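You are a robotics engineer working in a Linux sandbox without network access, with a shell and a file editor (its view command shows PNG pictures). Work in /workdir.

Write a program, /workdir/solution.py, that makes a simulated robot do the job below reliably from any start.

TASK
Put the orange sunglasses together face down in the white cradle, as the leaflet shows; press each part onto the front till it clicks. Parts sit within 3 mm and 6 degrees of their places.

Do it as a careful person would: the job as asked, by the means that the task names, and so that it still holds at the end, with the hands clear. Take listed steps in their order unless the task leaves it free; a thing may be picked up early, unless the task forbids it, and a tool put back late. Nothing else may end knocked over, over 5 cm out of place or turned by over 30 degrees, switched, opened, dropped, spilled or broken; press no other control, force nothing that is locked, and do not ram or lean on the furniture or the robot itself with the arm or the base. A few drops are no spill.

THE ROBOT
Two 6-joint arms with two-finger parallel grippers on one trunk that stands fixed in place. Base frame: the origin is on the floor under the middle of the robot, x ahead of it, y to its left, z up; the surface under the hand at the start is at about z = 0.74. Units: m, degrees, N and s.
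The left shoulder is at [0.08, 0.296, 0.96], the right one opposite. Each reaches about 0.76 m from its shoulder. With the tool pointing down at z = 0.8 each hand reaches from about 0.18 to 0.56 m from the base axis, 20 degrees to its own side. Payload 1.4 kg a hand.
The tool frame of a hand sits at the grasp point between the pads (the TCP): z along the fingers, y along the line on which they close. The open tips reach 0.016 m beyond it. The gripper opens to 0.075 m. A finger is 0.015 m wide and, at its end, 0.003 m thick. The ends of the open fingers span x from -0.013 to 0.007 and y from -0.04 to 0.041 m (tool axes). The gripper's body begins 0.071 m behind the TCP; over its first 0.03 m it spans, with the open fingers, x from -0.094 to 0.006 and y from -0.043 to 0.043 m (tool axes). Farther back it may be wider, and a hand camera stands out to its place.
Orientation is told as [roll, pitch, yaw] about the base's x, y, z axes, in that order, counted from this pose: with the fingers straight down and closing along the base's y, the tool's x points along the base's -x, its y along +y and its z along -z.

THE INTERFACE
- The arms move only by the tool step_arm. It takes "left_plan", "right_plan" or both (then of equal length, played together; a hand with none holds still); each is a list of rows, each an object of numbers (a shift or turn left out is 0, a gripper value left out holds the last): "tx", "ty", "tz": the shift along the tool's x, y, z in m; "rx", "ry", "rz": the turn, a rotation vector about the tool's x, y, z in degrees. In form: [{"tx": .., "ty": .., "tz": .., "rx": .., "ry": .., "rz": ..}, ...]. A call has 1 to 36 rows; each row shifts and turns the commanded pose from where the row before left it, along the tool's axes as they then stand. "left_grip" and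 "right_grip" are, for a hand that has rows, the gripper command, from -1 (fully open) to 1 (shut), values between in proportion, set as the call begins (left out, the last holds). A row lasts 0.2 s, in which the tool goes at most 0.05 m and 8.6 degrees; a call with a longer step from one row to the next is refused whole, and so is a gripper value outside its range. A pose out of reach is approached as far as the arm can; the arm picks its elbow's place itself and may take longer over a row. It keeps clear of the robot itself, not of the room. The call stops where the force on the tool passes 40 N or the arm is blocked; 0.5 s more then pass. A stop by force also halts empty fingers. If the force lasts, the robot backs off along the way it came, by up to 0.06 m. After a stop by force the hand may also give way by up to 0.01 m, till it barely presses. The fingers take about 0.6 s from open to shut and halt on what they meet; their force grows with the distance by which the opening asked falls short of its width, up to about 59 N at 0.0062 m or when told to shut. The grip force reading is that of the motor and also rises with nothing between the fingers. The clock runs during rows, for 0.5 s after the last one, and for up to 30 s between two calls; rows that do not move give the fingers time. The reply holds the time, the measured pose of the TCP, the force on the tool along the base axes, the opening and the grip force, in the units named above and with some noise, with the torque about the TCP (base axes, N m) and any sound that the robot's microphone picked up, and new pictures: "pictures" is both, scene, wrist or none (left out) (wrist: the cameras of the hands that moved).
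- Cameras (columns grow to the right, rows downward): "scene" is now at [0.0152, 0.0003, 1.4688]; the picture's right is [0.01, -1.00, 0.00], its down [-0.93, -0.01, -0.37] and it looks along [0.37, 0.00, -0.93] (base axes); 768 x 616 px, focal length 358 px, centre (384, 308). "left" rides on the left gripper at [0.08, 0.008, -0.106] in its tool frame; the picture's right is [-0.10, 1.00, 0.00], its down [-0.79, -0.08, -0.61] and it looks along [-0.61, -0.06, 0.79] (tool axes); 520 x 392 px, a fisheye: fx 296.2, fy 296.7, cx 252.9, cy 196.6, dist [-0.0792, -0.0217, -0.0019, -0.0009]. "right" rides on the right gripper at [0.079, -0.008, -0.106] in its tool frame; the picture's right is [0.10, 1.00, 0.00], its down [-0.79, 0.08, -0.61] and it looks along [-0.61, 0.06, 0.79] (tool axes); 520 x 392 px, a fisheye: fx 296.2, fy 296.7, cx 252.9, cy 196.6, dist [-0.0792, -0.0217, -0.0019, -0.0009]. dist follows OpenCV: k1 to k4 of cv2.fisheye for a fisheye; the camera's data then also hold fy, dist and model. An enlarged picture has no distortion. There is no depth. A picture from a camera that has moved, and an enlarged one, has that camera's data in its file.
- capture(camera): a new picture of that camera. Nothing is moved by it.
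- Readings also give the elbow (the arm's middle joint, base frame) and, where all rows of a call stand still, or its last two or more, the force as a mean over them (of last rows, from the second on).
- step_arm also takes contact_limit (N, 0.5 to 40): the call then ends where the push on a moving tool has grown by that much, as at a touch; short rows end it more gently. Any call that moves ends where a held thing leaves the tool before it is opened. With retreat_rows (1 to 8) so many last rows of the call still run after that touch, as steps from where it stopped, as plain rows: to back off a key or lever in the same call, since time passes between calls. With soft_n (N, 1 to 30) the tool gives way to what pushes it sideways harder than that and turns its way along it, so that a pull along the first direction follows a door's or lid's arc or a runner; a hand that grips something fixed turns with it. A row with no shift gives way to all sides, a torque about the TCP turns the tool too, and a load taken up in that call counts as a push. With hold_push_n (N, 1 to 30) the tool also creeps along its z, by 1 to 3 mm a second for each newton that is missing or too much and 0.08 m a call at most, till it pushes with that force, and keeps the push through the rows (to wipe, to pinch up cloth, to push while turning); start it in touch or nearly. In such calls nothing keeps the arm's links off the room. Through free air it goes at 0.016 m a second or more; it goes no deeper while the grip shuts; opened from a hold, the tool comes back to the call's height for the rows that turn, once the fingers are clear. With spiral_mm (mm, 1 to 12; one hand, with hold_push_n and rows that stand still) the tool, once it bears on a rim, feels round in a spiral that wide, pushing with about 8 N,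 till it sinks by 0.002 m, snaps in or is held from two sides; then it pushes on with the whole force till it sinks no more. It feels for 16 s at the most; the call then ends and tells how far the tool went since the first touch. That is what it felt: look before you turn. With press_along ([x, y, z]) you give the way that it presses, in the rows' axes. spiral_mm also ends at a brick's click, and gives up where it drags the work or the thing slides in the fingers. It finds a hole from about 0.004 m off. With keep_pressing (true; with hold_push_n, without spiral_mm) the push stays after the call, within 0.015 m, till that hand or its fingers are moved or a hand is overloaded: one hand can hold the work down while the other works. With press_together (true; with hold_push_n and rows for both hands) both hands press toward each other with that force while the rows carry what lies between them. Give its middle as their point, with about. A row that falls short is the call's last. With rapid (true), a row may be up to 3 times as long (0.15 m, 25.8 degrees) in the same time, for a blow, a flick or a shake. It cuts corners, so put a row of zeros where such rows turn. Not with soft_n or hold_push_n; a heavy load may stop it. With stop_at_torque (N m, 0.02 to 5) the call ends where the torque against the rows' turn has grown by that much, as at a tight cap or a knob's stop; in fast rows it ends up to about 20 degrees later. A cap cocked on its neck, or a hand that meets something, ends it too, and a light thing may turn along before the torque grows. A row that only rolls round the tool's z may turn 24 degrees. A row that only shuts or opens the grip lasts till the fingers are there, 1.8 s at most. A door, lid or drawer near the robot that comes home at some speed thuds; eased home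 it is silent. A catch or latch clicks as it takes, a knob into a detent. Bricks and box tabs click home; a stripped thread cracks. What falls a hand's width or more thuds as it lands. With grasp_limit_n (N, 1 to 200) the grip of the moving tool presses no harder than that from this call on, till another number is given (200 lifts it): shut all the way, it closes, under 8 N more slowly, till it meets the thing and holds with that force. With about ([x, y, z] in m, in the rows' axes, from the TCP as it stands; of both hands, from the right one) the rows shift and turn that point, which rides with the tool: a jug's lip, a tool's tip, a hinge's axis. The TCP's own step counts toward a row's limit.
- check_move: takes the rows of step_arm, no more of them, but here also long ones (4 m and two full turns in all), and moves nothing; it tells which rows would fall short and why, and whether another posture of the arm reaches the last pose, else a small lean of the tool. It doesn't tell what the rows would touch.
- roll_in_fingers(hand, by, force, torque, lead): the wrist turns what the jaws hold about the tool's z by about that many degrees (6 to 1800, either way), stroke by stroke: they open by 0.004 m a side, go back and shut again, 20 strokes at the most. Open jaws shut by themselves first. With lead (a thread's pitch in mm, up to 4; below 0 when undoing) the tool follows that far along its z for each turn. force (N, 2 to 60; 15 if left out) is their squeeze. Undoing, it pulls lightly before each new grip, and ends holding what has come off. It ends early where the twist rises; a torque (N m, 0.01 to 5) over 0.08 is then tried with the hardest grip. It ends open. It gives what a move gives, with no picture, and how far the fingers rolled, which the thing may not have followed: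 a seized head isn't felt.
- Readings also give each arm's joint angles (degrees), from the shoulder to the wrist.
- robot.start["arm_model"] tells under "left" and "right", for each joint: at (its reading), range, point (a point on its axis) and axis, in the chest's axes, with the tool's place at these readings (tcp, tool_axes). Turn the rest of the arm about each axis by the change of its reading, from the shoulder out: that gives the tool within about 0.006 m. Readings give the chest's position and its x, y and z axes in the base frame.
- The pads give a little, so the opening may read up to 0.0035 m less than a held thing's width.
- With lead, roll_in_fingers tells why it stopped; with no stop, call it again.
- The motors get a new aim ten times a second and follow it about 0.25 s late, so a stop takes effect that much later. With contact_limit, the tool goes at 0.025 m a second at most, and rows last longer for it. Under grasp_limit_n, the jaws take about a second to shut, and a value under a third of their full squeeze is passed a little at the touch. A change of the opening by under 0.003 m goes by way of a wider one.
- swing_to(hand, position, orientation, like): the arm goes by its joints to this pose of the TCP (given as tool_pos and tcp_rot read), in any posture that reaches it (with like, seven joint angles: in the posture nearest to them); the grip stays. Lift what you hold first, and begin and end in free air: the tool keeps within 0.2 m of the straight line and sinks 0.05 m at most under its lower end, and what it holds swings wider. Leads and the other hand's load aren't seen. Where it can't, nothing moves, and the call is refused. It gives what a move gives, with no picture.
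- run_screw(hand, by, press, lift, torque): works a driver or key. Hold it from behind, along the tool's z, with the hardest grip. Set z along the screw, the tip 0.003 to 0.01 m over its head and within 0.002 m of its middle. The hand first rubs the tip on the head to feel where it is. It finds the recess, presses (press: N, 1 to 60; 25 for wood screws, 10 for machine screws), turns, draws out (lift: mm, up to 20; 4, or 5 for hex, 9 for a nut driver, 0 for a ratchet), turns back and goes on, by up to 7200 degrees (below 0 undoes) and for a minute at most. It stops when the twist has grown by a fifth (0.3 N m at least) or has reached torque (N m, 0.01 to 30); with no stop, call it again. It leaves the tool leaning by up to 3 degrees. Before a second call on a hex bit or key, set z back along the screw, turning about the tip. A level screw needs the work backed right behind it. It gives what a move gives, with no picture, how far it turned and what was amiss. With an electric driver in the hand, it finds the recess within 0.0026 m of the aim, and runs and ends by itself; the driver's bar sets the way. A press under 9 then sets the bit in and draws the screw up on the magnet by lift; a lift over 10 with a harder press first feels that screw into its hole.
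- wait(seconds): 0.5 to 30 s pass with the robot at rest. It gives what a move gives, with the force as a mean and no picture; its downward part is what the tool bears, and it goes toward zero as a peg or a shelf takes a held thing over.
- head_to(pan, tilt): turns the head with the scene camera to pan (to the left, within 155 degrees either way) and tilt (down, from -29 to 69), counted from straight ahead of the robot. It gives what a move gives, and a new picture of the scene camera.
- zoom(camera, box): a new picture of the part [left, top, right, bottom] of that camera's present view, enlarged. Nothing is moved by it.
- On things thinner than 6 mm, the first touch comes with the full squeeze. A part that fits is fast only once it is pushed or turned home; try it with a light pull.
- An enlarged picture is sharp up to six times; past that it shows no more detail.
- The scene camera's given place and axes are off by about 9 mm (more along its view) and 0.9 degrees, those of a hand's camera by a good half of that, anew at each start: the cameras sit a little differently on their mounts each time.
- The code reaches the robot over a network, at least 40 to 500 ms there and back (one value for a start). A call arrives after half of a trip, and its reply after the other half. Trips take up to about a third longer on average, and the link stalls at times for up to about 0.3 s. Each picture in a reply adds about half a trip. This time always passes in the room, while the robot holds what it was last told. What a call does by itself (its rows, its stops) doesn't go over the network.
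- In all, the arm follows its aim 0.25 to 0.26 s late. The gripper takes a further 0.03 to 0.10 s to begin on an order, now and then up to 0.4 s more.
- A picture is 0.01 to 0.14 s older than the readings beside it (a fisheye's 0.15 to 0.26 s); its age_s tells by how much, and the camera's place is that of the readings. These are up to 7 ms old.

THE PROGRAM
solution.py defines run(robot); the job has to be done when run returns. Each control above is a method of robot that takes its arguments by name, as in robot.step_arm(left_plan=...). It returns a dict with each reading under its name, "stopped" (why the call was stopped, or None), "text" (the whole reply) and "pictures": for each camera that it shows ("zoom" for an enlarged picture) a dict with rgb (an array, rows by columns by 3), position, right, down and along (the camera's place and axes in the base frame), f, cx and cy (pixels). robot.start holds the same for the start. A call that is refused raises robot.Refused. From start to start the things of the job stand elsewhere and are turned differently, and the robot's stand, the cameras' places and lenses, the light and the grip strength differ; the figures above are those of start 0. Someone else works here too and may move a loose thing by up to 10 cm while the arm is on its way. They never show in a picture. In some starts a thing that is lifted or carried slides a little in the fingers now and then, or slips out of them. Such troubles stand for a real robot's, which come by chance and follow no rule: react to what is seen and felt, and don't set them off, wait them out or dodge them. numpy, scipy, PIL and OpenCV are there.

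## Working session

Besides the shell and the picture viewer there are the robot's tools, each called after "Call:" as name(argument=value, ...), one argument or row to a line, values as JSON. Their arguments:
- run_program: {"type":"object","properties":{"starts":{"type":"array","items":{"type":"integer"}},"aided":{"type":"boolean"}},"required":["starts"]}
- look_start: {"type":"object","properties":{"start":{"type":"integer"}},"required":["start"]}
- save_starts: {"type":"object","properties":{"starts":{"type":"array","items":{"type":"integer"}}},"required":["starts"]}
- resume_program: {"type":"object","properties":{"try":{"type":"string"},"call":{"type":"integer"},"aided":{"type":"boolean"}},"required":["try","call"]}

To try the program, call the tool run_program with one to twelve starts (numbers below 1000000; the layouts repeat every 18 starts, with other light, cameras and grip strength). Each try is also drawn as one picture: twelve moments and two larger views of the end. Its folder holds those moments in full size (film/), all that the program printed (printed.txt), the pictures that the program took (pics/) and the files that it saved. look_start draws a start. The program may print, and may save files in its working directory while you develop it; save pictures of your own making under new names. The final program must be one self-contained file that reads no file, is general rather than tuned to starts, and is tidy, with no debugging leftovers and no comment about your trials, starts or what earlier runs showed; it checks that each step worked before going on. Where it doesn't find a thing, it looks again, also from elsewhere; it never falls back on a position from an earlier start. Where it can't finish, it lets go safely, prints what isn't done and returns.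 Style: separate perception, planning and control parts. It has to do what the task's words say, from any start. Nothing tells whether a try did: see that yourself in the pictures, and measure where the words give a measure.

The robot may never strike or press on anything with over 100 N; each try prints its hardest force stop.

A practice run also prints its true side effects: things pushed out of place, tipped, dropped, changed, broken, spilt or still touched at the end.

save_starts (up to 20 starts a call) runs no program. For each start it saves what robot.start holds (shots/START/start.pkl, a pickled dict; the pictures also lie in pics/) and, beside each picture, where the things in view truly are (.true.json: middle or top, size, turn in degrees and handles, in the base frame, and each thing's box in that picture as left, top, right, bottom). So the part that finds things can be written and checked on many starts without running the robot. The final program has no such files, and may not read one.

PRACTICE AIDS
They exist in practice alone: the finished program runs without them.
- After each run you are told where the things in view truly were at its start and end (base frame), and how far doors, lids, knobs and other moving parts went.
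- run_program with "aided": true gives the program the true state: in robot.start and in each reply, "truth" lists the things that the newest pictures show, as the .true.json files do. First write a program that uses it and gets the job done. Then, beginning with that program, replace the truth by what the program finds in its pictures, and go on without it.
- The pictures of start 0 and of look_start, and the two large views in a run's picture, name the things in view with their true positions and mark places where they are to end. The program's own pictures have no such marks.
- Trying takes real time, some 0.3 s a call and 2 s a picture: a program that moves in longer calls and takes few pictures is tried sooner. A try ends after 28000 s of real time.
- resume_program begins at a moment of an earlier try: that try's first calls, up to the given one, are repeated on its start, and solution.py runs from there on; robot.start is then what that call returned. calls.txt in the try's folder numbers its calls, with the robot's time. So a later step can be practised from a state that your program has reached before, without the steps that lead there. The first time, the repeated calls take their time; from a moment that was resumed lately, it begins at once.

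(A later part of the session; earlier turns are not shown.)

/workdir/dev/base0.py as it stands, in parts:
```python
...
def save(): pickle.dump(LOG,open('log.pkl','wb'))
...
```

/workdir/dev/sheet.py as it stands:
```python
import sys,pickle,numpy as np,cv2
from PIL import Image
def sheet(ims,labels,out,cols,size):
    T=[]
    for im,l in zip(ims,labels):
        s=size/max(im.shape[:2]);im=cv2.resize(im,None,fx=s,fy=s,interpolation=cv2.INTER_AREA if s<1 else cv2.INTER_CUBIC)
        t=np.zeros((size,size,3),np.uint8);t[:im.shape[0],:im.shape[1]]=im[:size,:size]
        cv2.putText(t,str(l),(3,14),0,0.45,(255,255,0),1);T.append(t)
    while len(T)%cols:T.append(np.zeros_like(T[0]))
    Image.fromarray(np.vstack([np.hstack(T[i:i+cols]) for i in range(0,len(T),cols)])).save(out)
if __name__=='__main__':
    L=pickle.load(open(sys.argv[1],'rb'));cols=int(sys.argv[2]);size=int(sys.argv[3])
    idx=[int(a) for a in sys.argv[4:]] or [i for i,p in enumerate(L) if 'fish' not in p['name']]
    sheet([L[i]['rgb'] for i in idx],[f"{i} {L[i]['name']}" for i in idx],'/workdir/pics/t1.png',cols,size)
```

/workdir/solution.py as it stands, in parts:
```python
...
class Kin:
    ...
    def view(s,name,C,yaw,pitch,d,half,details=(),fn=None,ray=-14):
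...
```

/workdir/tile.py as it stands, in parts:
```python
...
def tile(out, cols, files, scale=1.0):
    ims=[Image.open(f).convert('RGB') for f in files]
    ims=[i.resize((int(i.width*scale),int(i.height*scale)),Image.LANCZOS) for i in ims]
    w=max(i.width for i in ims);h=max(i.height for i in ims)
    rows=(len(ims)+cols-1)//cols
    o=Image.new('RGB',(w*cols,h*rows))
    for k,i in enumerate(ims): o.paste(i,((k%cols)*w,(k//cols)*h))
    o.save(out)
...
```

Call:
run_program(
  starts=[0],
  aided=true,
)

```text
start 0: the program ran to its end; ended at 110 s after 89 calls; force stops 0; side effects: none; picture: runs/006_start0/film.png
truly, at the start (base frame, m): frame front middle [0.533, 0.283, 0.771], turned -83.0 degrees; sun lens middle [0.328, 0.321, 0.766], turned -62.0 degrees; sun lens middle [0.371, 0.242, 0.766], turned -62.0 degrees; nose pad middle [0.365, -0.057, 0.746], turned 61.0 degrees; brow bar middle [0.561, 0.12, 0.746], turned 107.0 degrees; temple arm middle [0.478, -0.18, 0.82], turned -94.0 degrees; temple arm middle [0.474, -0.24, 0.82], turned -94.0 degrees; lens holder middle [0.349, 0.281, 0.752], turned -62.0 degrees; frame rest middle [0.53, 0.283, 0.752], turned -83.0 degrees; temple holder middle [0.485, -0.21, 0.75], turned -94.0 degrees
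truly, at the end (base frame, m): frame front middle [0.533, 0.283, 0.771], turned -83.0 degrees; sun lens middle [0.328, 0.321, 0.766], turned -62.0 degrees; sun lens middle [0.371, 0.242, 0.766], turned -62.0 degrees; nose pad middle [0.365, -0.057, 0.746], turned 61.0 degrees; brow bar middle [0.561, 0.12, 0.746], turned 107.0 degrees; temple arm middle [0.478, -0.18, 0.82], turned -94.0 degrees; temple arm middle [0.474, -0.24, 0.82], turned -94.0 degrees; lens holder middle [0.349, 0.281, 0.752], turned -62.0 degrees; frame rest middle [0.53, 0.283, 0.752], turned -83.0 degrees; temple holder middle [0.485, -0.21, 0.75], turned -94.0 degrees; head block middle [0.417, 0.8, 0.766], turned -90.0 degrees
9.5] err [0.9 0.2 1.1] [ 0.2 -0.7  0.5] F [-2.0, 0.2, 1.4] q [6.8, 56.0, 0.0, 51.8, 71.6, 90.4, -62.7] 
   fk [-0.1  0.3  0.2]
front left t 30.5 pos [544.1 332.3 855.4] err [1.4 2.1 1.2] [ 0.5 -0.5  0.3] F [-1.1, -0.9, 0.1] q [-7.1, 60.0, 0.0, 42.3, 84.8, 66.6, -108.3] 
   fk [-0.1  0.2  0. ]
skip front 100 -25 0.8396744663729325
lens left t 38.4 pos [372.4 243.  834.4] err [-1.7 -0.8  0.1] [-0.2  0.7 -0.2] F [3.5, 0.8, -0.9] q [5.8, 26.0, 0.0, 107.0, 47.6, 89.7, 33.6] 
   fk [ 0.  -0.  -0.1]
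lens left t 42.5 pos [319.6 216.3 843.2] err [-2.  -0.9 -1.5] [-0.1  0.8 -0.7] F [2.2, -1.9, -0.5] q [25.0, -1.3, 0.0, 139.8, 22.9, 112.9, 48.5] 
   fk [-0.3  0.7  0.2]
lens left t 48.6 pos [374.1 239.6 834.3] err [1.3 0.7 0. ] [ 0.1 -0.5  0.3] F [-3.5, -0.2, 0.5] q [16.6, 24.3, 0.0, 109.4, 45.8, 90.2, -45.1] 
   fk [-0.1 -0.1 -0. ]
lens left t 52.5 pos [344.5 292.6 843.1] err [-1.7  1.2 -1.6] [0.4 0.6 0.5] F [3.1, 0.5, 0.0] q [-6.7, 4.9, 0.0, 132.9, 30.7, 62.7, -65.3] 
   fk [-0.3 -0.2 -0.2]
cradle left t 58.9 pos [452.9  39.6 862.3] err [ 1.4 -1.7  1.6] [-0.5 -0.4 -0.5] F [-3.1, 2.6, 0.5] q [30.8, 62.8, 0.0, 35.9, 80.7, 89.8, 30.3] 
   fk [-0.4 -0.   0.1]
cradle left t 64.4 pos [386.7  43.5 852.7] err [-2.   1.4 -2.8] [ 0.3  1.  -0.7] F [2.3, -1.7, -0.1] q [42.1, 24.5, 0.0, 105.7, 27.4, 108.9, 37.6] 
   fk [-0.  -0.3  0. ]
cradle left t 70.8 pos [463.1  48.3 861.7] err [ 1.8 -0.2  1. ] [ 0.  -0.5  0.4] F [-5.6, 4.4, -1.5] q [36.3, 59.0, 0.0, 43.4, 77.2, 90.3, -53.2] 
   fk [ 0.1  0.4 -0. ]
cradle left t 75.1 pos [483.8  80.1 868.4] err [-0.8  1.8 -2.5] [0.6 0.3 0.4] F [2.2, -1.6, -0.2] q [27.5, 52.1, 0.0, 53.4, 75.6, 75.4, -92.1] 
   fk [-0.1  0.1  0.2]
cradle left t 83.8 pos [454.1  34.1 862.3] err [ 0.6 -0.2  1.6] [-0.4  0.1 -0.6] F [-5.1, 3.1, -1.1] q [28.7, 52.7, 0.0, 55.1, 72.0, 89.6, 78.1] 
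   fk [-0.1 -0.1 -0.1]
bar left t 88.1 pos [534.3 111.7 830.2] err [-0.9 -1.4  1.7] [-0.6  0.3  0.4] F [1.6, -0.6, 2.0] q [21.4, 58.1, 0.0, 51.3, 58.9, 98.6, 38.0] 
   fk [0.1 0.4 0.1]
bar left t 94.2 pos [558.4 138.9 832. ] err [2.2 0.  1.5] [ 0.3 -0.6  0.4] F [-1.8, 0.8, 1.3] q [19.3, 74.9, 0.0, 17.9, 80.7, 82.4, -52.8] 
   fk [-0.   0.2 -0.1]
bar left t 100.1 pos [471.5 123.6 832.5] err [-2.   1.1 -2.6] [ 0.2  0.9 -0.4] F [2.2, -1.2, -0.7] q [26.5, 28.1, 0.0, 107.9, 12.7, 104.4, 22.0] 
   fk [-0.1 -0.3  0.3]
bar left t 106.0 pos [539.9 205.4 835.8] err [2.1 1.  0.7] [ 0.4 -0.3  0.5] F [-2.7, -0.8, -0.1] q [4.8, 44.2, 0.0, 78.1, 42.5, 58.3, -63.5] 
   fk [-0.   0.3  0.2]
```

```bash
cd /workdir; python3 dev/sheet.py runs/006_start0/log.pkl 7 225
```

```text
(no output)
```

View /workdir/pics/t1.png

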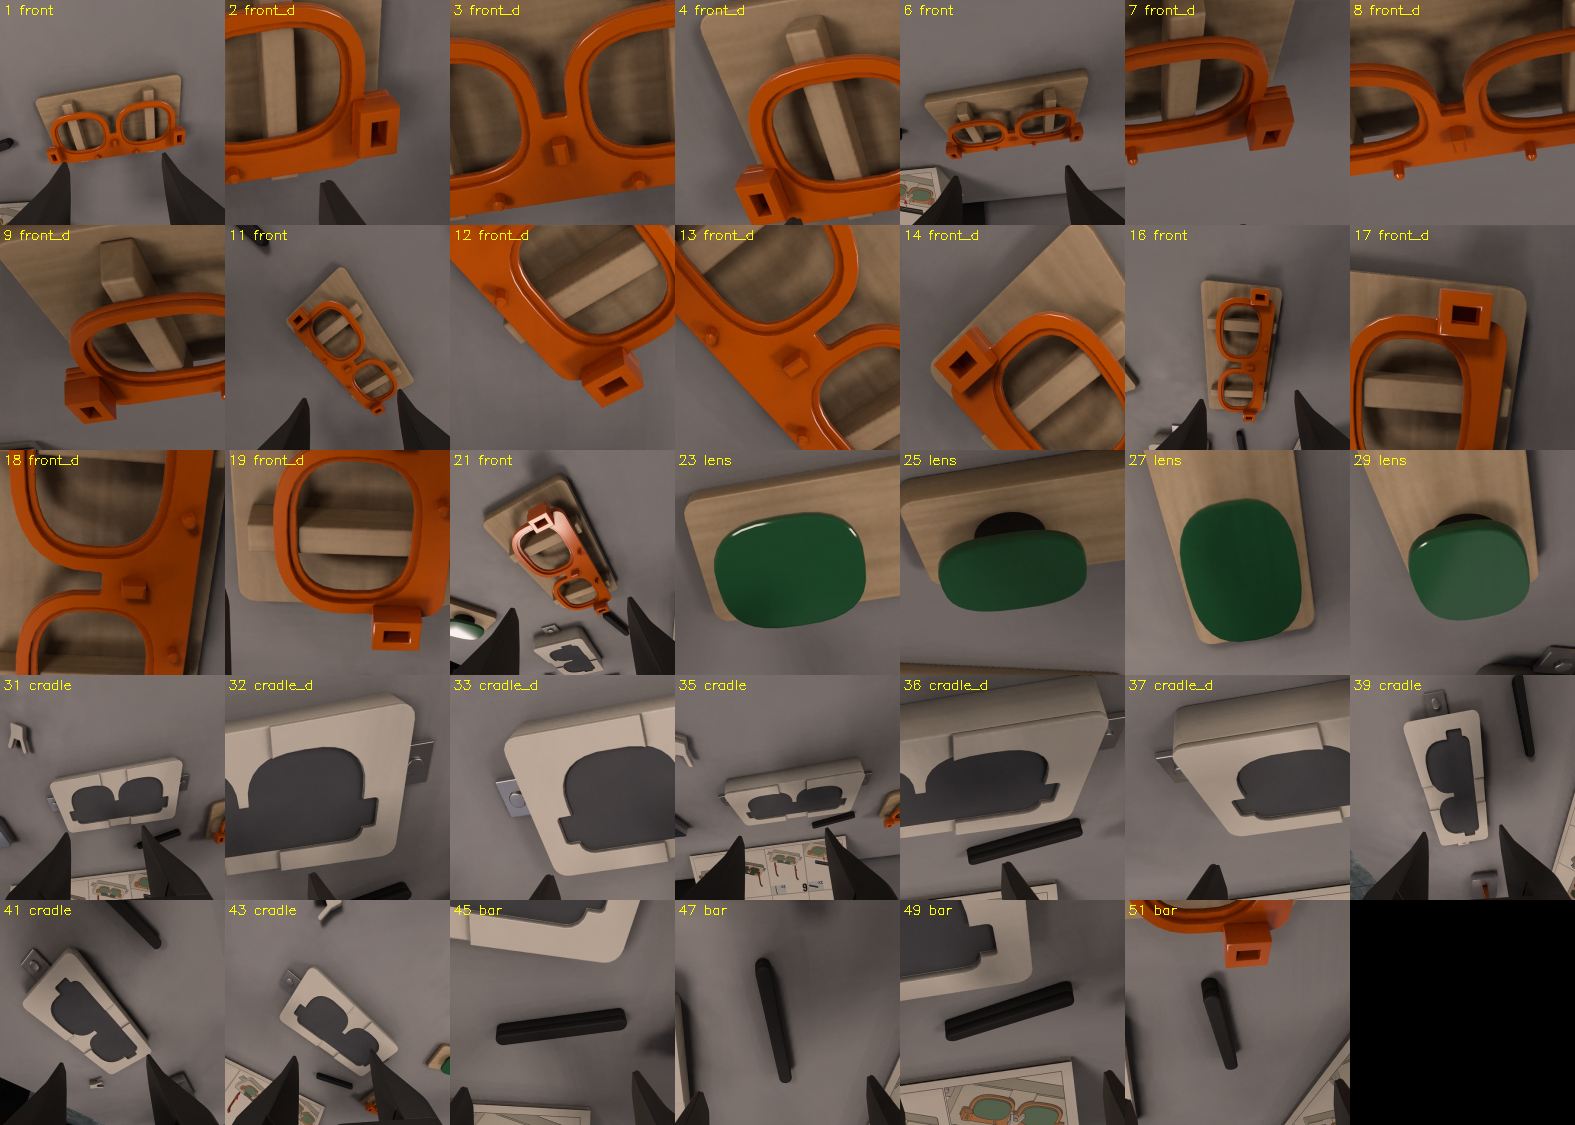

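```bash
cd /workdir; python3 dev/sheet.py runs/006_start0/log.pkl 3 520 2 3 8 17 18 7
```

```text
(no output)
```

View /workdir/pics/t1.png

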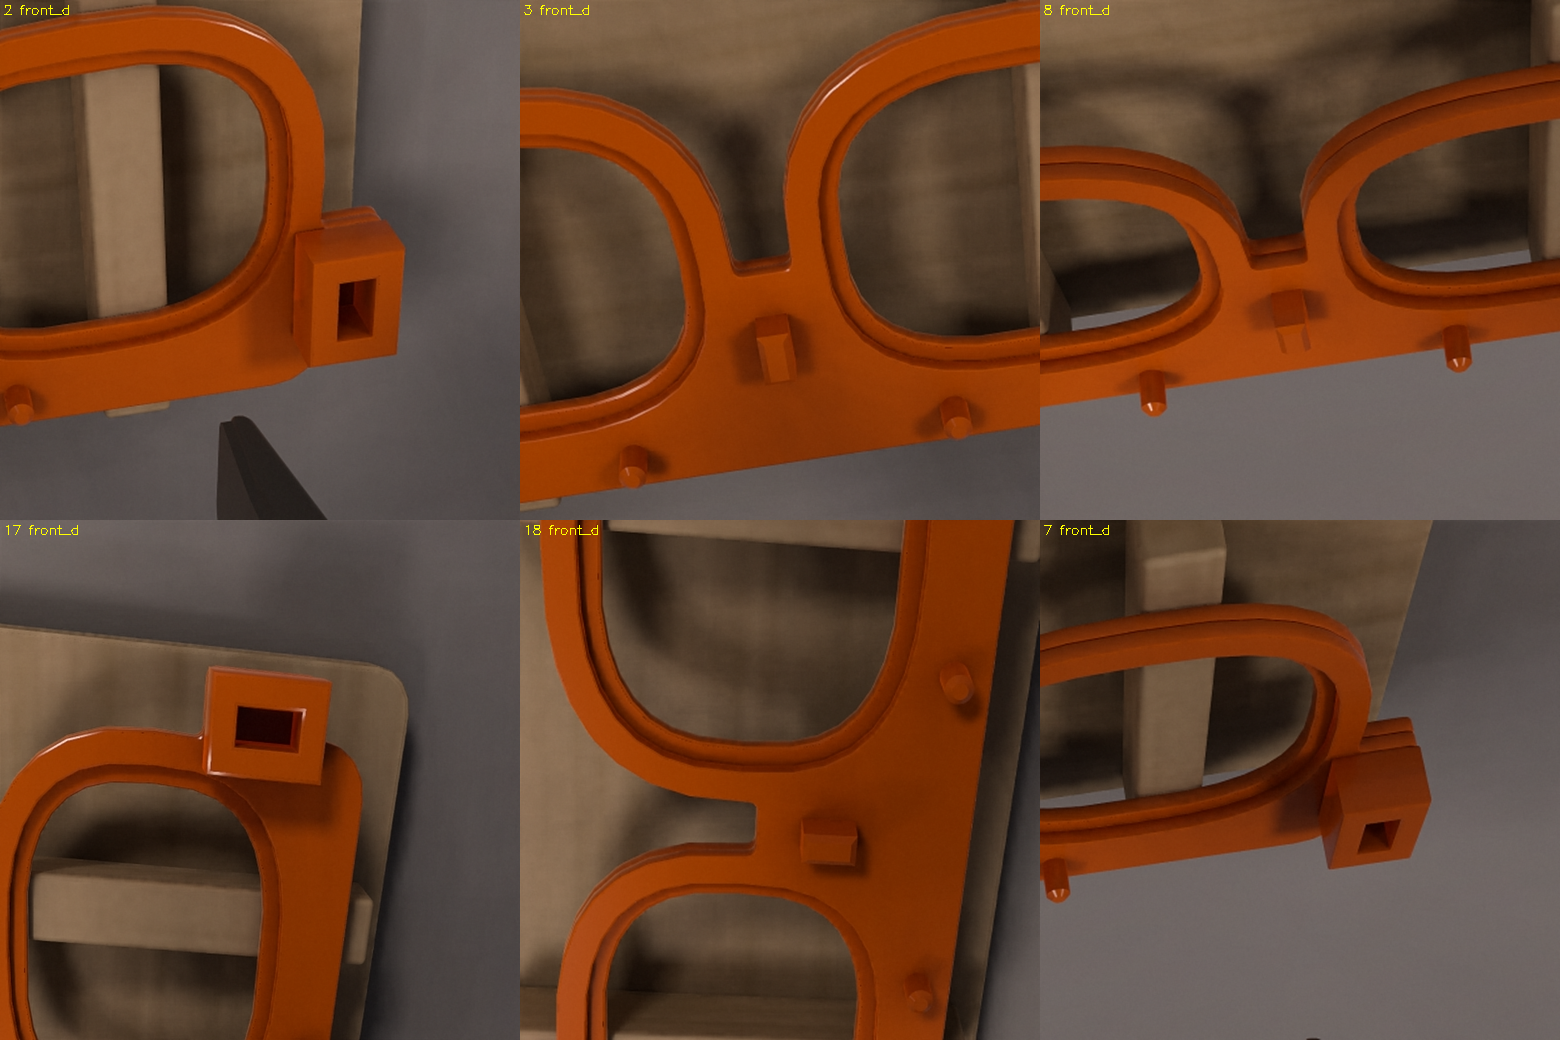

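```bash
cd /workdir; cat > dev/rect.py <<'E'
import json,numpy as np,cv2
from PIL import Image
def load(f):
    p=json.load(open(f+'.json'));p['rgb']=np.array(Image.open(f+'.png').convert('RGB'));return p
def rectify(p,c,yaw,z,w,h,s,grid=10):
    X,Y=np.meshgrid((np.arange(w*s)+.5)/s-w/2,h/2-(np.arange(h*s)+.5)/s);a=np.radians(yaw)
    P=np.stack([c[0]+(X*np.cos(a)-Y*np.sin(a))/1e3,c[1]+(X*np.sin(a)+Y*np.cos(a))/1e3,0*X+z],-1)-p['position']
    d=P@p['along'];u=p['cx']+p['f']*(P@p['right'])/d;v=p['cy']+p['f']*(P@p['down'])/d
    im=cv2.remap(p['rgb'],(u-.5).astype('f4'),(v-.5).astype('f4'),cv2.INTER_CUBIC)
    o=im.copy()
    for x in range(-(w//2//grid)*grid,w//2+1,grid):cv2.line(o,(int((x+w/2)*s),0),(int((x+w/2)*s),h*s),(0,255,255),1);cv2.putText(im,str(x),(int((x+w/2)*s)+2,12),0,.4,(255,255,0),1)
    for y in range(-(h//2//grid)*grid,h//2+1,grid):cv2.line(o,(0,int((h/2-y)*s)),(w*s,int((h/2-y)*s)),(0,255,255),1);cv2.putText(im,str(y),(2,int((h/2-y)*s)-2),0,.4,(255,255,0),1)
    return cv2.addWeighted(im,.8,o,.2,0)
if __name__=='__main__':
    D='/workdir/runs/003_start0/pics/'
    a=rectify(load(D+'012_zoom'),[.540,.281],-83,.769,200,80,7)
    b=rectify(load(D+'011_zoom'),[.468,.046],-91,.765,200,100,7)
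    c=np.hstack([rectify(load(D+'013_zoom'),[.378,.241],-62,.768,70,60,7),rectify(load(D+'015_zoom'),[.372,-.058],61,.753,30,30,14,5)[:420,:420],rectify(load(D+'016_zoom'),[.567,.119],-73+90,.752,70,60,7)])
    Image.fromarray(np.vstack([a,b,c])).save('/workdir/pics/t1.png')
E
python3 dev/rect.py
```

```text
(no output)
```

View /workdir/pics/t1.png

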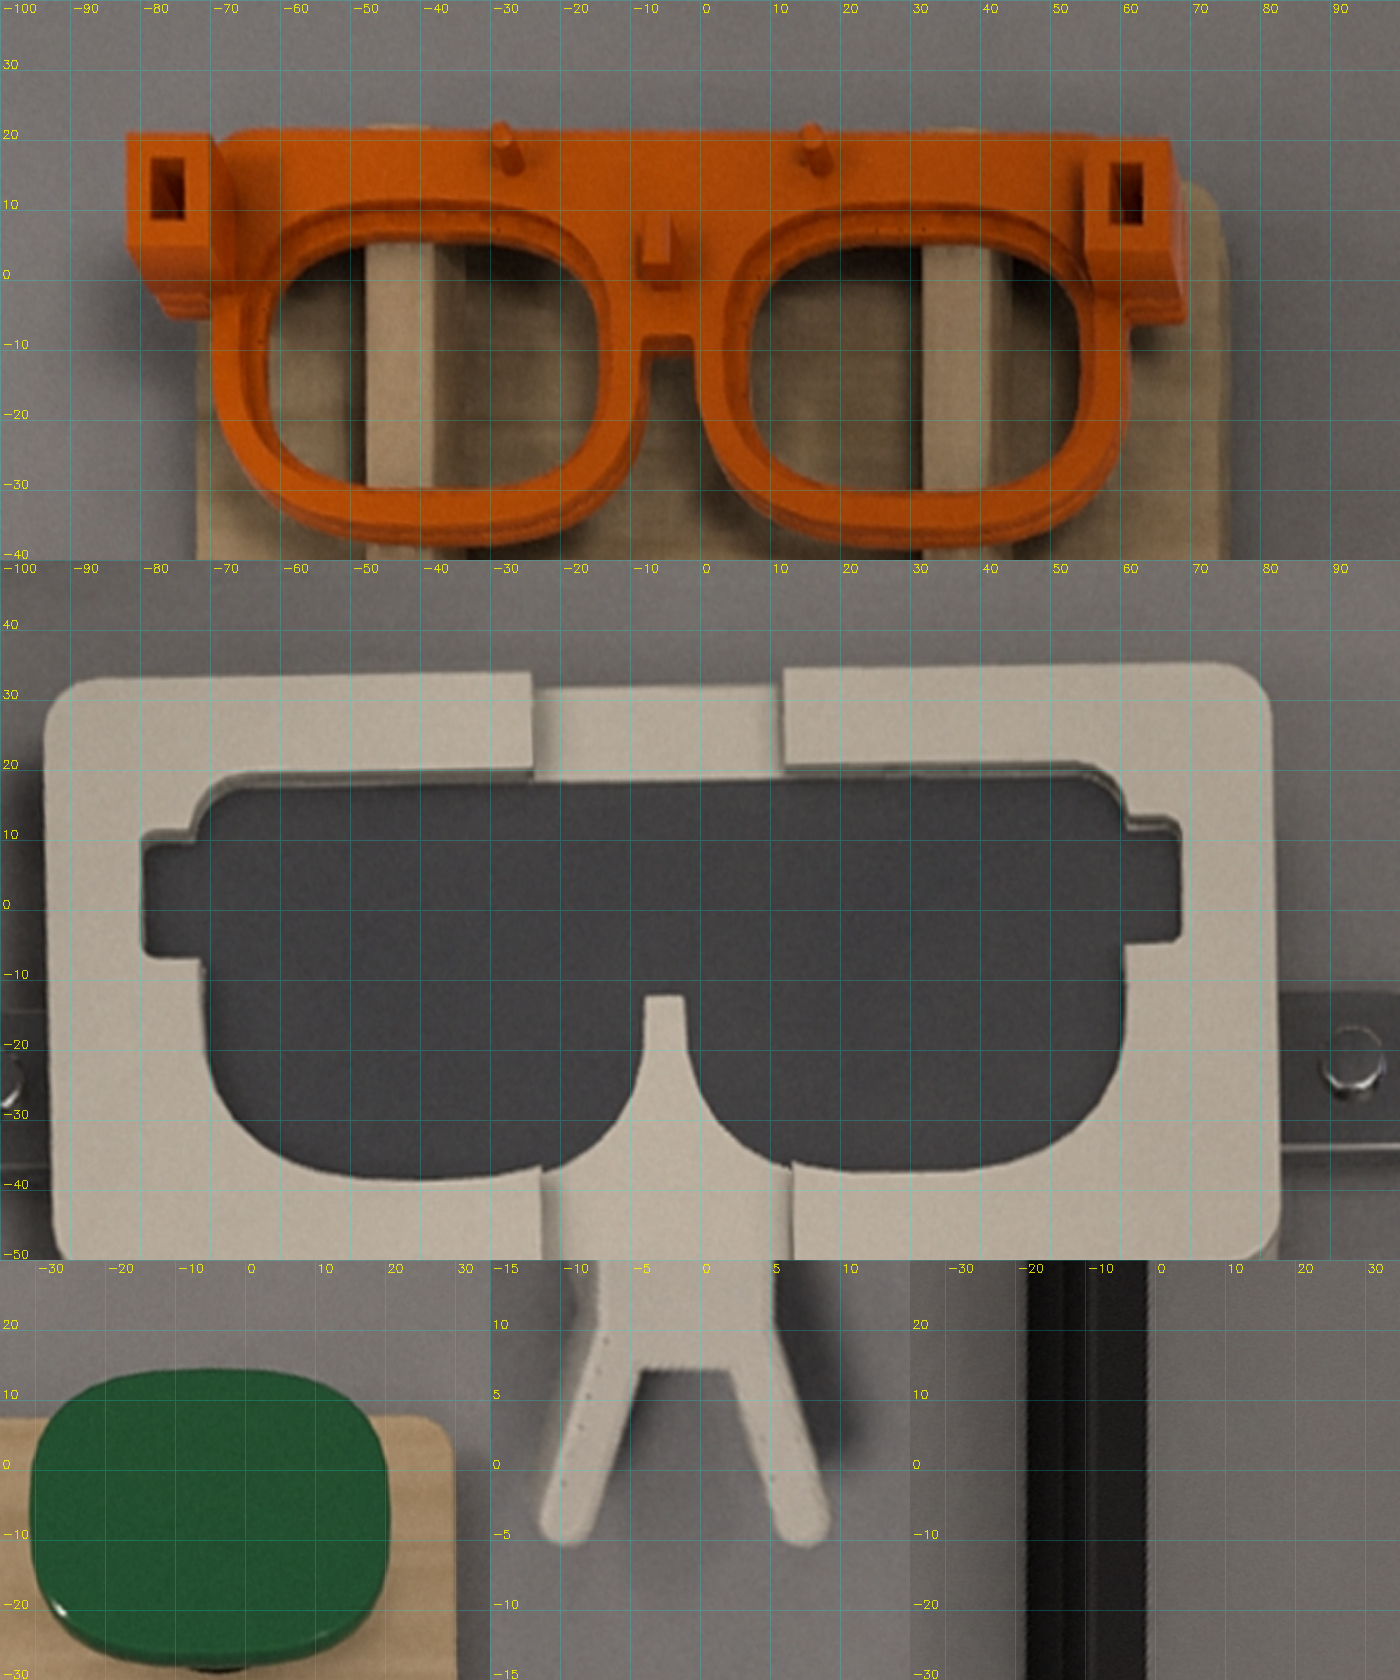

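```bash
mkdir -p /workdir/src; cd /workdir; cat > src/00_head.py <<'E'
"""Assembles the orange sunglasses in the white cradle, in the order of the leaflet."""

import cv2
import numpy as np
from scipy.spatial.transform import Rotation

MM = 0.001
UP = np.array([0.0, 0.0, 1.0])


# ======================================================================================
# Geometry: poses are 4 x 4 matrices, lengths metres, angles degrees
# ======================================================================================

def pose(rotation=None, position=(0, 0, 0)):
    matrix = np.eye(4)
    if rotation is not None:
        matrix[:3, :3] = rotation
    matrix[:3, 3] = position
    return matrix


def shift(x=0.0, y=0.0, z=0.0):
    return pose(None, (x, y, z))


def turn(axis, degrees):
    return pose(Rotation.from_euler(axis, degrees, degrees=True).as_matrix())


def inverse(matrix):
    return pose(matrix[:3, :3].T, -matrix[:3, :3].T @ matrix[:3, 3])


def apply(matrix, points):
    return np.asarray(points) @ matrix[:3, :3].T + matrix[:3, 3]


def rotation_vector(matrix):
    return Rotation.from_matrix(matrix[:3, :3]).as_rotvec()


def angle_of(matrix):
    return np.degrees(np.linalg.norm(rotation_vector(matrix)))


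def yaw_of(matrix):
    return np.degrees(np.arctan2(matrix[1, 0], matrix[0, 0]))


def tilt_of(matrix):
    return np.degrees(np.arccos(np.clip(matrix[2, 2], -1, 1)))


def to_twist(matrix):
    """The six numbers of a small motion: shift (m) and rotation vector (radians)."""
    return np.r_[matrix[:3, 3], rotation_vector(matrix)]


def from_twist(twist):
    return pose(Rotation.from_rotvec(twist[3:]).as_matrix(), twist[:3])


def unit(vectors):
    return vectors / np.maximum(np.linalg.norm(vectors, axis=-1, keepdims=True), 1e-12)


def wrap(degrees, period=360.0):
    return (degrees + period / 2) % period - period / 2

E
cat > src/10_shapes.py <<'E'

# ======================================================================================
# Perception: shapes of the things (outlines in millimetres, counter-clockwise)
# ======================================================================================

def oval(half_x, half_y, power, x=0.0, y=0.0, count=40):
    """A superellipse."""
    angle = np.arange(count) * 2 * np.pi / count
    cos, sin = np.cos(angle), np.sin(angle)
    return np.c_[x + half_x * np.sign(cos) * np.abs(cos) ** (2 / power),
                 y + half_y * np.sign(sin) * np.abs(sin) ** (2 / power)]


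def arc(x, y, radius, start, end, count=5):
    angle = np.radians(np.linspace(start, end, count))
    return np.c_[x + radius * np.cos(angle), y + radius * np.sin(angle)]


def box(half_x, half_y, radius=0.0, x=0.0, y=0.0):
    corners = [arc(x + sx * (half_x - radius), y + sy * (half_y - radius), radius,
                   90 * i, 90 * i + 90, 5 if radius else 1)
               for i, (sx, sy) in enumerate([(1, 1), (-1, 1), (-1, -1), (1, -1)])]
    return np.vstack(corners)


def mirrored(half):
    """A whole outline from its right half, given from the bottom to the top."""
    return np.vstack([half, half[::-1] * [-1, 1]])


class Prism:
    """An outline, with or without holes, drawn out from one height to another."""

    def __init__(self, outline, low, high, holes=(), top=None, place=np.eye(4)):
        def ring(flat, height):
            return apply(place, np.c_[flat, np.full(len(flat), height)] * MM)

        self.axis = place[:3, 2]
        self.rings = [(ring(outline, low), ring(outline if top is None else top, high))]
        self.rings += [(ring(hole[::-1], low), ring(hole[::-1], high)) for hole in holes]

    def edges(self):
        """Yields the starts and ends of edges and the normals of the two faces at each."""
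        for low, high in self.rings:
            next_low, next_high = np.roll(low, -1, 0), np.roll(high, -1, 0)
            wall = unit(np.cross(next_low - low, high - low))
            lid = np.tile(self.axis, (len(low), 1))
            yield high, next_high, wall, lid
            yield low, next_low, wall, -lid
            yield low, high, wall, np.roll(wall, 1, 0)


class Shape:
    """A solid made of prisms, with points strewn along its edges.

    Its contour is the silhouette or, with lids_only, the rim of its top faces.
    """

    def __init__(self, prisms, tone, bevel=0.0, spacing=1.0, lids_only=False, counts=None):
        self.prisms, self.tone, self.lids_only = prisms, tone, lids_only
        self.bevel = bevel * MM
        groups = [edge for prism in prisms
                  for i, edge in enumerate(prism.edges()) if i % 3 == 0 or not lids_only]
        start, end, first, second = (np.vstack(column) for column in zip(*groups))
        length = np.linalg.norm(end - start, axis=1)
        self.counts = np.maximum(1, np.round(length / (spacing * MM))).astype(int) if counts is None else counts
        index = np.repeat(np.arange(len(start)), self.counts)
        part = np.concatenate([(np.arange(n) + 0.5) / n for n in self.counts])[:, None]
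        self.first, self.second = first[index], second[index]
        self.tangents = unit(end - start)[index]
        inward = (self.first + self.second) / (1.001 + np.sum(self.first * self.second, 1))[:, None]
        self.points = start[index] * (1 - part) + end[index] * part - self.bevel * inward
        self.middle = (self.points.min(0) + self.points.max(0)) / 2

    def draw(self, view, place, mask=None):
        """Fills the shape's silhouette into a mask; place is its pose in the camera's frame."""
        mask = np.zeros(view.size[::-1], np.uint8) if mask is None else mask
        for prism in self.prisms:
            rings = [[np.round(np.clip(view.project(apply(place, ring)), -9e3, 9e3) * 8).astype(np.int32)
                      for ring in pair] for pair in prism.rings]
            for level in (0, 1):
                cv2.fillPoly(mask, [pair[level] for pair in rings], 1, shift=3)
            if not self.lids_only:
                for low, high in rings:
                    for wall in np.stack([low, np.roll(low, -1, 0), np.roll(high, -1, 0), high], 1):
                        cv2.fillConvexPoly(mask, wall, 1, shift=3)
        return mask

    def contour_points(self, place, chosen):
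        """The chosen edge points in the camera's frame, with the contour's outward normals."""
        points = apply(place, self.points[chosen])
        outward = (self.first if self.lids_only else self.first + self.second)[chosen] @ place[:3, :3].T
        normals = unit(np.cross(self.tangents[chosen] @ place[:3, :3].T, points))
        normals *= np.sign(np.sum(normals * outward, 1))[:, None]
        return points + self.bevel * normals, normals

    def contour(self, view, place, hidden=None):
        """Indices of the edge points that lie on the contour and in sight."""
        if self.lids_only:
            chosen = np.arange(len(self.points))
        else:
            sight = self.points - inverse(place)[:3, 3]
            chosen = np.flatnonzero(np.sum(self.first * sight, 1) * np.sum(self.second * sight, 1) < 0)
        points, normals = self.contour_points(place, chosen)
        pixels, across = view.project_edges(points, normals)
        inside = view.contains(pixels, 4) & (points[:, 2] > 0.02)
        chosen, pixels, across = chosen[inside], pixels[inside], across[inside]
        reach = 2.2 + 0.5 * self.bevel * view.focal / points[inside, 2:]
        clear = view.lookup(self.draw(view, place), pixels + across * reach) == 0
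        if hidden is not None:
            clear &= view.lookup(hidden, pixels) == 0
        return chosen[clear]

E
cat > src/20_track.py <<'E'

# ======================================================================================
# Perception: pictures, and fitting a shape to them
# ======================================================================================

TONES = {  # each is high on a thing of that colour and low around it
    "orange": lambda r, g, b: (r - b) / (r + b + 20),
    "green": lambda r, g, b: 1.5 * (g - r) / (g + r + 20),
    "black": lambda r, g, b: -0.5 * np.log(r + g + b + 25),
    "white": lambda r, g, b: 0.8 * np.log(g + 2 * b + 40),
}


class View:
    """A picture with its camera's data."""

    def __init__(self, picture):
        self.rgb = np.asarray(picture["rgb"], np.float32)
        self.size = self.rgb.shape[1::-1]
        axes = np.array([picture["right"], picture["down"], picture["along"]]).T
        self.camera = pose(Rotation.from_matrix(axes).as_matrix(), picture["position"])
        self.focal = picture["f"]
        self.scale = np.array([picture["f"], picture.get("fy", picture["f"])])
        self.centre = np.array([picture["cx"], picture["cy"]]) - 0.5
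        self.fisheye = picture.get("dist") if picture.get("model") == "fisheye" else None
        self._tones = {}

    def tone(self, name):
        if name not in self._tones:
            smooth = cv2.GaussianBlur(self.rgb, (0, 0), 0.7)
            self._tones[name] = TONES[name](*cv2.split(smooth)).astype(np.float32)
        return self._tones[name]

    def project(self, points):
        """Pixels of points that are given in the camera's frame."""
        if self.fisheye is None:
            return self.centre + self.scale * points[..., :2] / np.maximum(points[..., 2:], 0.005)
        radius = np.linalg.norm(points[..., :2], axis=-1, keepdims=True)
        angle = np.minimum(np.arctan2(radius, points[..., 2:]), 1.3)
        bent = angle * np.polyval(np.r_[self.fisheye[::-1], 1], angle ** 2)
        return self.centre + self.scale * points[..., :2] * bent / np.maximum(radius, 1e-9)

    def project_edges(self, points, normals):
        """Pixels of contour points, and the directions across the contour there."""
        pixels = self.project(points)
        along = unit(self.project(points + 1e-4 * np.cross(normals, unit(points))) - pixels)
        across = along[:, ::-1] * [1, -1]
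        outward = self.project(points + 1e-4 * normals) - pixels
        return pixels, across * np.sign(np.sum(across * outward, 1))[:, None]

    def ray(self, pixel):
        """The direction, in the camera's frame, in which a pixel looks."""
        flat = (np.asarray(pixel, float) - self.centre) / self.scale
        if self.fisheye is None:
            return unit(np.r_[flat, 1.0])
        angles = np.linspace(0, 1.3, 131)
        bent = angles * np.polyval(np.r_[self.fisheye[::-1], 1], angles ** 2)
        angle = np.interp(np.linalg.norm(flat), bent, angles)
        return np.r_[unit(flat) * np.sin(angle), np.cos(angle)]

    def contains(self, pixels, margin=0):
        return np.all((pixels >= margin) & (pixels <= np.array(self.size) - 1 - margin), axis=-1)

    def lookup(self, image, pixels):
        column, row = np.clip(np.round(pixels), 0, np.array(self.size) - 1).astype(int).T
        return image[row, column]


def profiles(image, pixels, across, reach):
    """The image along short lines that cross a contour from within."""
    steps = np.arange(-reach, reach + 1, dtype=np.float32)[None, :, None]
    total = 0
    for side in (-1.2, 0.0, 1.2):
        grid = ((pixels + side * across[:, ::-1] * [1, -1])[:, None] + steps * across[:, None]).astype(np.float32)
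        total = total + cv2.remap(image, grid, None, cv2.INTER_LINEAR, borderMode=cv2.BORDER_REPLICATE)
    return total / 3


def find_edges(view, tone, pixels, across, reach):
    """How far outward of each contour point the picture's edge lies, and how strong it is."""
    line = profiles(view.tone(tone), pixels, across, reach + 2)
    drop = line[:, :-2] - line[:, 2:]
    steps = np.arange(-reach, reach + 1)
    peaks = np.where((drop[:, 1:-1] >= drop[:, :-2]) & (drop[:, 1:-1] >= drop[:, 2:]), drop[:, 1:-1], 0)
    best = np.argmax(peaks * np.exp(-0.5 * (steps / reach) ** 2), 1)
    strength = np.maximum(peaks[np.arange(len(best)), best], 0)
    offset = steps[best].astype(float)
    colours = profiles(view.rgb, pixels + across * offset[:, None], across, 3)
    contrast = colours[:, :2].mean(1) - colours[:, -2:].mean(1)
    slope = np.maximum(np.einsum("nsc,nc->ns", colours[:, :-1] - colours[:, 1:], contrast), 0) ** 2
    offset += slope @ np.arange(-2.5, 3) / np.maximum(slope.sum(1), 1e-6)
    return offset, strength


class Fit:
    """A shape's pose in a camera's frame, with how well the pictures bear it out."""

    def __init__(self, place, support, count, information):
        self.place, self.support, self.count, self.information = place, support, count, information


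def match_contour(shape, view, place, hidden, reach):
    """Edge offsets (pixels), their weights and their derivatives by a motion of the shape."""
    chosen = shape.contour(view, place, hidden)
    if len(chosen) == 0:
        return np.zeros(0), np.zeros(0), np.zeros((0, 6))
    points, normals = shape.contour_points(place, chosen)
    pixels, across = view.project_edges(points, normals)
    offset, strength = find_edges(view, shape.tone, pixels, across, reach)
    gain = np.sum((view.project(points + 1e-4 * normals) - pixels) * across, 1) / 1e-4
    local = normals @ place[:3, :3]
    slopes = np.c_[local, np.cross(shape.points[chosen], local)] * gain[:, None]
    return offset, np.clip(strength / 0.12, 0, 1) * (strength > 0.025), slopes


def refine(shape, views, place, hidden=None, prior=None, slack=(0.02, 0.2), reaches=(8, 5, 3, 3, 2)):
    """Moves the shape till its contour lies on the edges in pictures taken from one spot.

    The pose is drawn toward prior within slack (metres and radians, or six values).
    """
    hidden = hidden or [None] * len(views)
    prior = place if prior is None else prior
    pull = np.diag((np.repeat(slack, 3) if len(slack) == 2 else np.array(slack)) ** -2.0)
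    for reach in reaches:
        matches = [match_contour(shape, view, place, mask, reach) for view, mask in zip(views, hidden)]
        offset, trust, slopes = (np.concatenate(column) for column in zip(*matches))
        drift, step = to_twist(inverse(place) @ prior), np.zeros(6)
        for width in (reach, reach / 2, reach / 3, reach / 4):
            weight = trust / (1 + ((offset - slopes @ step) / width) ** 2) ** 2 / max(1, reach / 2) ** 2
            information = slopes.T @ (slopes * weight[:, None])
            step = np.linalg.solve(information + pull, slopes.T @ (weight * offset) + pull @ drift)
        place = place @ from_twist(step)
    agreeing = (np.abs(offset - slopes @ step) < 1.2) & (trust > 0)
    return Fit(place, agreeing.sum() / max(len(offset), 1), int(agreeing.sum()), information)


def search(shape, view, place, span, yaws=(0,), hidden=None, keep=1):
    """The best poses when the shape slides over the picture by up to span pixels and turns."""
    shrink = max(1.0, span / 30)
    tone = view.tone(shape.tone)
    tone = cv2.resize(cv2.GaussianBlur(tone, (0, 0), 0.6 * shrink), None, fx=1 / shrink, fy=1 / shrink,
                      interpolation=cv2.INTER_AREA)
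    slope = np.dstack(np.gradient(tone)[::-1])
    slope /= np.linalg.norm(slope, axis=2, keepdims=True) + 0.04
    cells = int(np.ceil(span / shrink))
    slope = np.pad(slope, ((cells + 1, cells + 1), (cells + 1, cells + 1), (0, 0)))
    found = []
    for yaw in yaws:
        turned = place @ shift(*shape.middle) @ turn("z", yaw) @ shift(*-shape.middle)
        chosen = shape.contour(view, turned, hidden)
        chosen = chosen[::max(1, len(chosen) // 120)]
        if len(chosen) < 8:
            continue
        pixels, across = view.project_edges(*shape.contour_points(turned, chosen))
        corners = np.round((pixels + 0.5) / shrink + 0.5).astype(int)
        score = -sum(slope[row:row + 2 * cells + 1, column:column + 2 * cells + 1] @ normal
                     for (column, row), normal in zip(corners, across.astype(np.float32))) / len(chosen)
        moved = (np.array(np.unravel_index(np.argmax(score), score.shape))[::-1] - cells) * shrink
        middle = apply(turned, shape.middle)
        swing = np.cross(unit(middle), view.ray(view.project(middle) + moved))
        found.append((score.max(), from_twist(np.r_[0, 0, 0, swing]) @ turned))
    return [candidate for _, candidate in sorted(found, key=lambda item: -item[0])[:keep]]

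E
cat > dev/models.py <<'E'
import sys,pickle,json
for f in('00_head','10_shapes','20_track'): exec(open(f'/workdir/src/{f}.py').read())
from PIL import Image
def front_outline(p,grow=0):
    o=oval(p['ra']+grow,p['rb']+grow,p['rn'],p['lx'],0)
    rim=np.vstack([o[20:],o[:1]])
    return mirrored(np.vstack([[[p['lx']-p['ra']-grow+p['nx'],p['ny']-grow]],rim,[[p['lx']+p['ra']+grow-p['ex0'],p['ey0']-grow],[p['ex']+grow,p['ey0']-grow],[p['ex']+grow,p['ey1']+grow],[p['bx']+grow,p['ey1']+grow]],arc(p['bx']-p['br'],p['by']-p['br'],p['br']+grow,0,90)]))
PF=dict(lx=34.5,ra=30.8,rb=25,rn=3.0,nx=0.05,ny=2,ex0=0.2,ey0=7,ey1=23,ex=73.5,bx=65,by=31,br=6,ha=24,hb=18.5,hn=3.0,z1=2.5,z2=5,sa=26.4,sb=20.9,kx=6,kz=14,px=22,py=26,pr=1.7,pz=10,bev=0.4)
def front(p,counts=None):
    o=front_outline(p)
    pr=[Prism(o,0,p['z1'],[oval(p['ha'],p['hb'],p['hn'],s*p['lx']) for s in(1,-1)]),Prism(o,p['z1'],p['z2'],[oval(p['sa'],p['sb'],p['hn'],s*p['lx']) for s in(1,-1)])]
    for s in(1,-1):
        pr.append(Prism(box(p['kx'],(p['ey1']-p['ey0'])/2,0,s*(p['ex']-p['kx']),(p['ey1']+p['ey0'])/2),p['z2'],p['kz']))
        pr.append(Prism(oval(p['pr'],p['pr'],2,s*p['px'],p['py'],12),p['z2'],p['pz']))
    return Shape(pr,'orange',p['bev'],1.0,counts=counts)
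def overlay(view,shape,place,hidden=None,im=None,col=(0,255,255),up=1):
    if im is None: im=cv2.resize(view.rgb.astype(np.uint8),None,fx=up,fy=up,interpolation=cv2.INTER_CUBIC)
    ch=shape.contour(view,place,hidden);px,_=view.project_edges(*shape.contour_points(place,ch))
    for u in (px+.5)*up-.5: cv2.circle(im,tuple(np.round(u*8).astype(int)),5,col,-1,cv2.LINE_AA,3)
    return im
def bundle(make,p,free,groups,iters=8,reach=3,verbose=True,sig=2.0):
    """groups: list of [views, place, hidden]"""
    p=dict(p);p0=dict(p)
    for it in range(iters):
        S=make(p);D=[make({**p,k:p[k]+0.02},S.counts) for k in free]
        n=len(free);H=np.eye(n)/sig**2;g=np.array([(p0[k]-p[k])/sig**2 for k in free]);res=[]
        for G in groups:
            G[1]=refine(S,G[0],G[1],G[2],reaches=(reach,reach),slack=(.1,1)).place
            A=[];B=[];r=[];w=[]
            for v,h in zip(G[0],G[2] or [None]*len(G[0])):
                ch=S.contour(v,G[1],h)
                if len(ch)==0:continue
                off,tr,sl=match_contour(S,v,G[1],h,reach)
                px,ac=v.project_edges(*S.contour_points(G[1],ch))
                B.append(np.stack([np.sum((v.project(d.contour_points(G[1],ch)[0])-px)*ac,1)/0.02 for d in D],1));A.append(sl);r.append(off);w.append(tr/(1+(off/(reach/2.5))**2)**2)
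            A,B,r,w=map(np.concatenate,(A,B,r,w));res.append(r)
            AA=np.linalg.inv(A.T@(A*w[:,None])+np.eye(6));AB=A.T@(B*w[:,None])
            H+=B.T@(B*w[:,None])-AB.T@AA@AB;g+=B.T@(w*r)-AB.T@AA@(A.T@(w*r))
        d=np.linalg.solve(H,g)
        for k,x in zip(free,d):p[k]+=float(x)
    sd=np.sqrt(np.diag(np.linalg.inv(H)))
    if verbose: print('median |res|',[round(float(np.median(np.abs(r))),2) for r in res]);print(' '.join(f'{k}={p[k]:.2f}({s:.2f})' for k,s in zip(free,sd)))
    return p
def groups_of(L,name):
    out=[]
    for p in L:
        if p['name']==name+'_fish':out.append([])
        elif p['name'] in(name,name+'_d'):out[-1].append(View(p))
    return out
def flat(c,yaw): return shift(*c)@turn('z',yaw)
sys.path.insert(0,'/workdir/dev');from sheet import sheet
E
cat > dev/fit_front.py <<'E'
exec(open('/workdir/dev/models.py').read())
L=pickle.load(open('/workdir/runs/006_start0/log.pkl','rb'))
W=flat([.533,.283,.764],-83)@shift(0,-.003,0);S=front(PF);G=[]
for vs in groups_of(L,'front'):
    pl=search(S,vs[0],inverse(vs[0].camera)@W,60,(-4,0,4))[0]
    f=refine(S,vs[:1],pl,reaches=(12,8,8,5,3));f=refine(S,vs,f.place,reaches=(12,8,5,5,3));print(f.support,f.count)
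    G.append([vs,f.place,None])
free=[k for k in PF if k not in('ex',)]
p=bundle(front,PF,free,G,5,6);p=bundle(front,p,free,G,5,3)
for g in G:
    C=W@inverse(g[1]);E=g[0][0].camera;print('cam err mm',np.round((C-E)[:3,3]*1e3,1),'deg',np.round(np.degrees(rotation_vector(C@inverse(E))),1))
pickle.dump((p,[g[1] for g in G]),open('/workdir/dev/front.pkl','wb'))
S=front(p);sel=[(0,1),(0,2),(1,1),(1,2),(3,1),(4,0)]
sheet([overlay(G[a][0][b],S,G[a][1]) for a,b in sel],sel,'/workdir/pics/t1.png',3,520)
E
time python3 dev/fit_front.py
```

```text
0.7256740914419695 1238
0.7203290246768508 1226
0.7555053642010163 1338
0.7511893434823977 1579
0.760655737704918 696
median |res| [0.26, 0.3, 0.33, 0.4, 0.42]
lx=34.48(0.01) ra=30.75(0.01) rb=25.37(0.01) rn=2.59(0.00) nx=-0.25(0.08) ny=2.08(0.03) ex0=0.29(0.05) ey0=7.15(0.02) ey1=23.02(0.02) bx=66.06(0.07) by=31.21(0.02) br=6.99(0.14) ha=24.02(0.01) hb=18.51(0.01) hn=2.93(0.01) z1=3.12(0.04) z2=5.06(0.04) sa=25.03(0.03) sb=21.07(0.04) kx=6.11(0.02) kz=14.24(0.04) px=21.99(0.03) py=25.95(0.10) pr=1.81(0.03) pz=10.85(0.09) bev=0.72(0.04)
median |res| [0.28, 0.31, 0.3, 0.38, 0.36]
lx=34.48(0.01) ra=30.75(0.01) rb=25.36(0.02) rn=2.60(0.00) nx=-0.28(0.08) ny=2.09(0.03) ex0=0.32(0.05) ey0=7.12(0.02) ey1=23.01(0.03) bx=66.06(0.07) by=31.17(0.02) br=7.02(0.15) ha=24.02(0.01) hb=18.50(0.01) hn=2.93(0.01) z1=3.30(0.05) z2=5.23(0.04) sa=24.98(0.03) sb=21.23(0.05) kx=6.11(0.02) kz=14.38(0.05) px=21.99(0.03) py=25.85(0.11) pr=1.80(0.03) pz=11.03(0.10) bev=0.82(0.04)
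cam err mm [-16.5   2.5  -1.3] deg [ 2.5 -2.5 -3. ]
cam err mm [-10.3   3.4   0.7] deg [ 3.3 -2.3 -1. ]
cam err mm [-17.9  -7.8  -0. ] deg [ 2.1 -2.2 -3.2]
cam err mm [1.7 2.6 9.4] deg [ 2.1 -3.3 -2.8]
cam err mm [8.7 1.5 9.9] deg [ 2.4 -4.2 -2.9]
real	0m11.034s
user	0m13.612s
sys	0m1.533s
```

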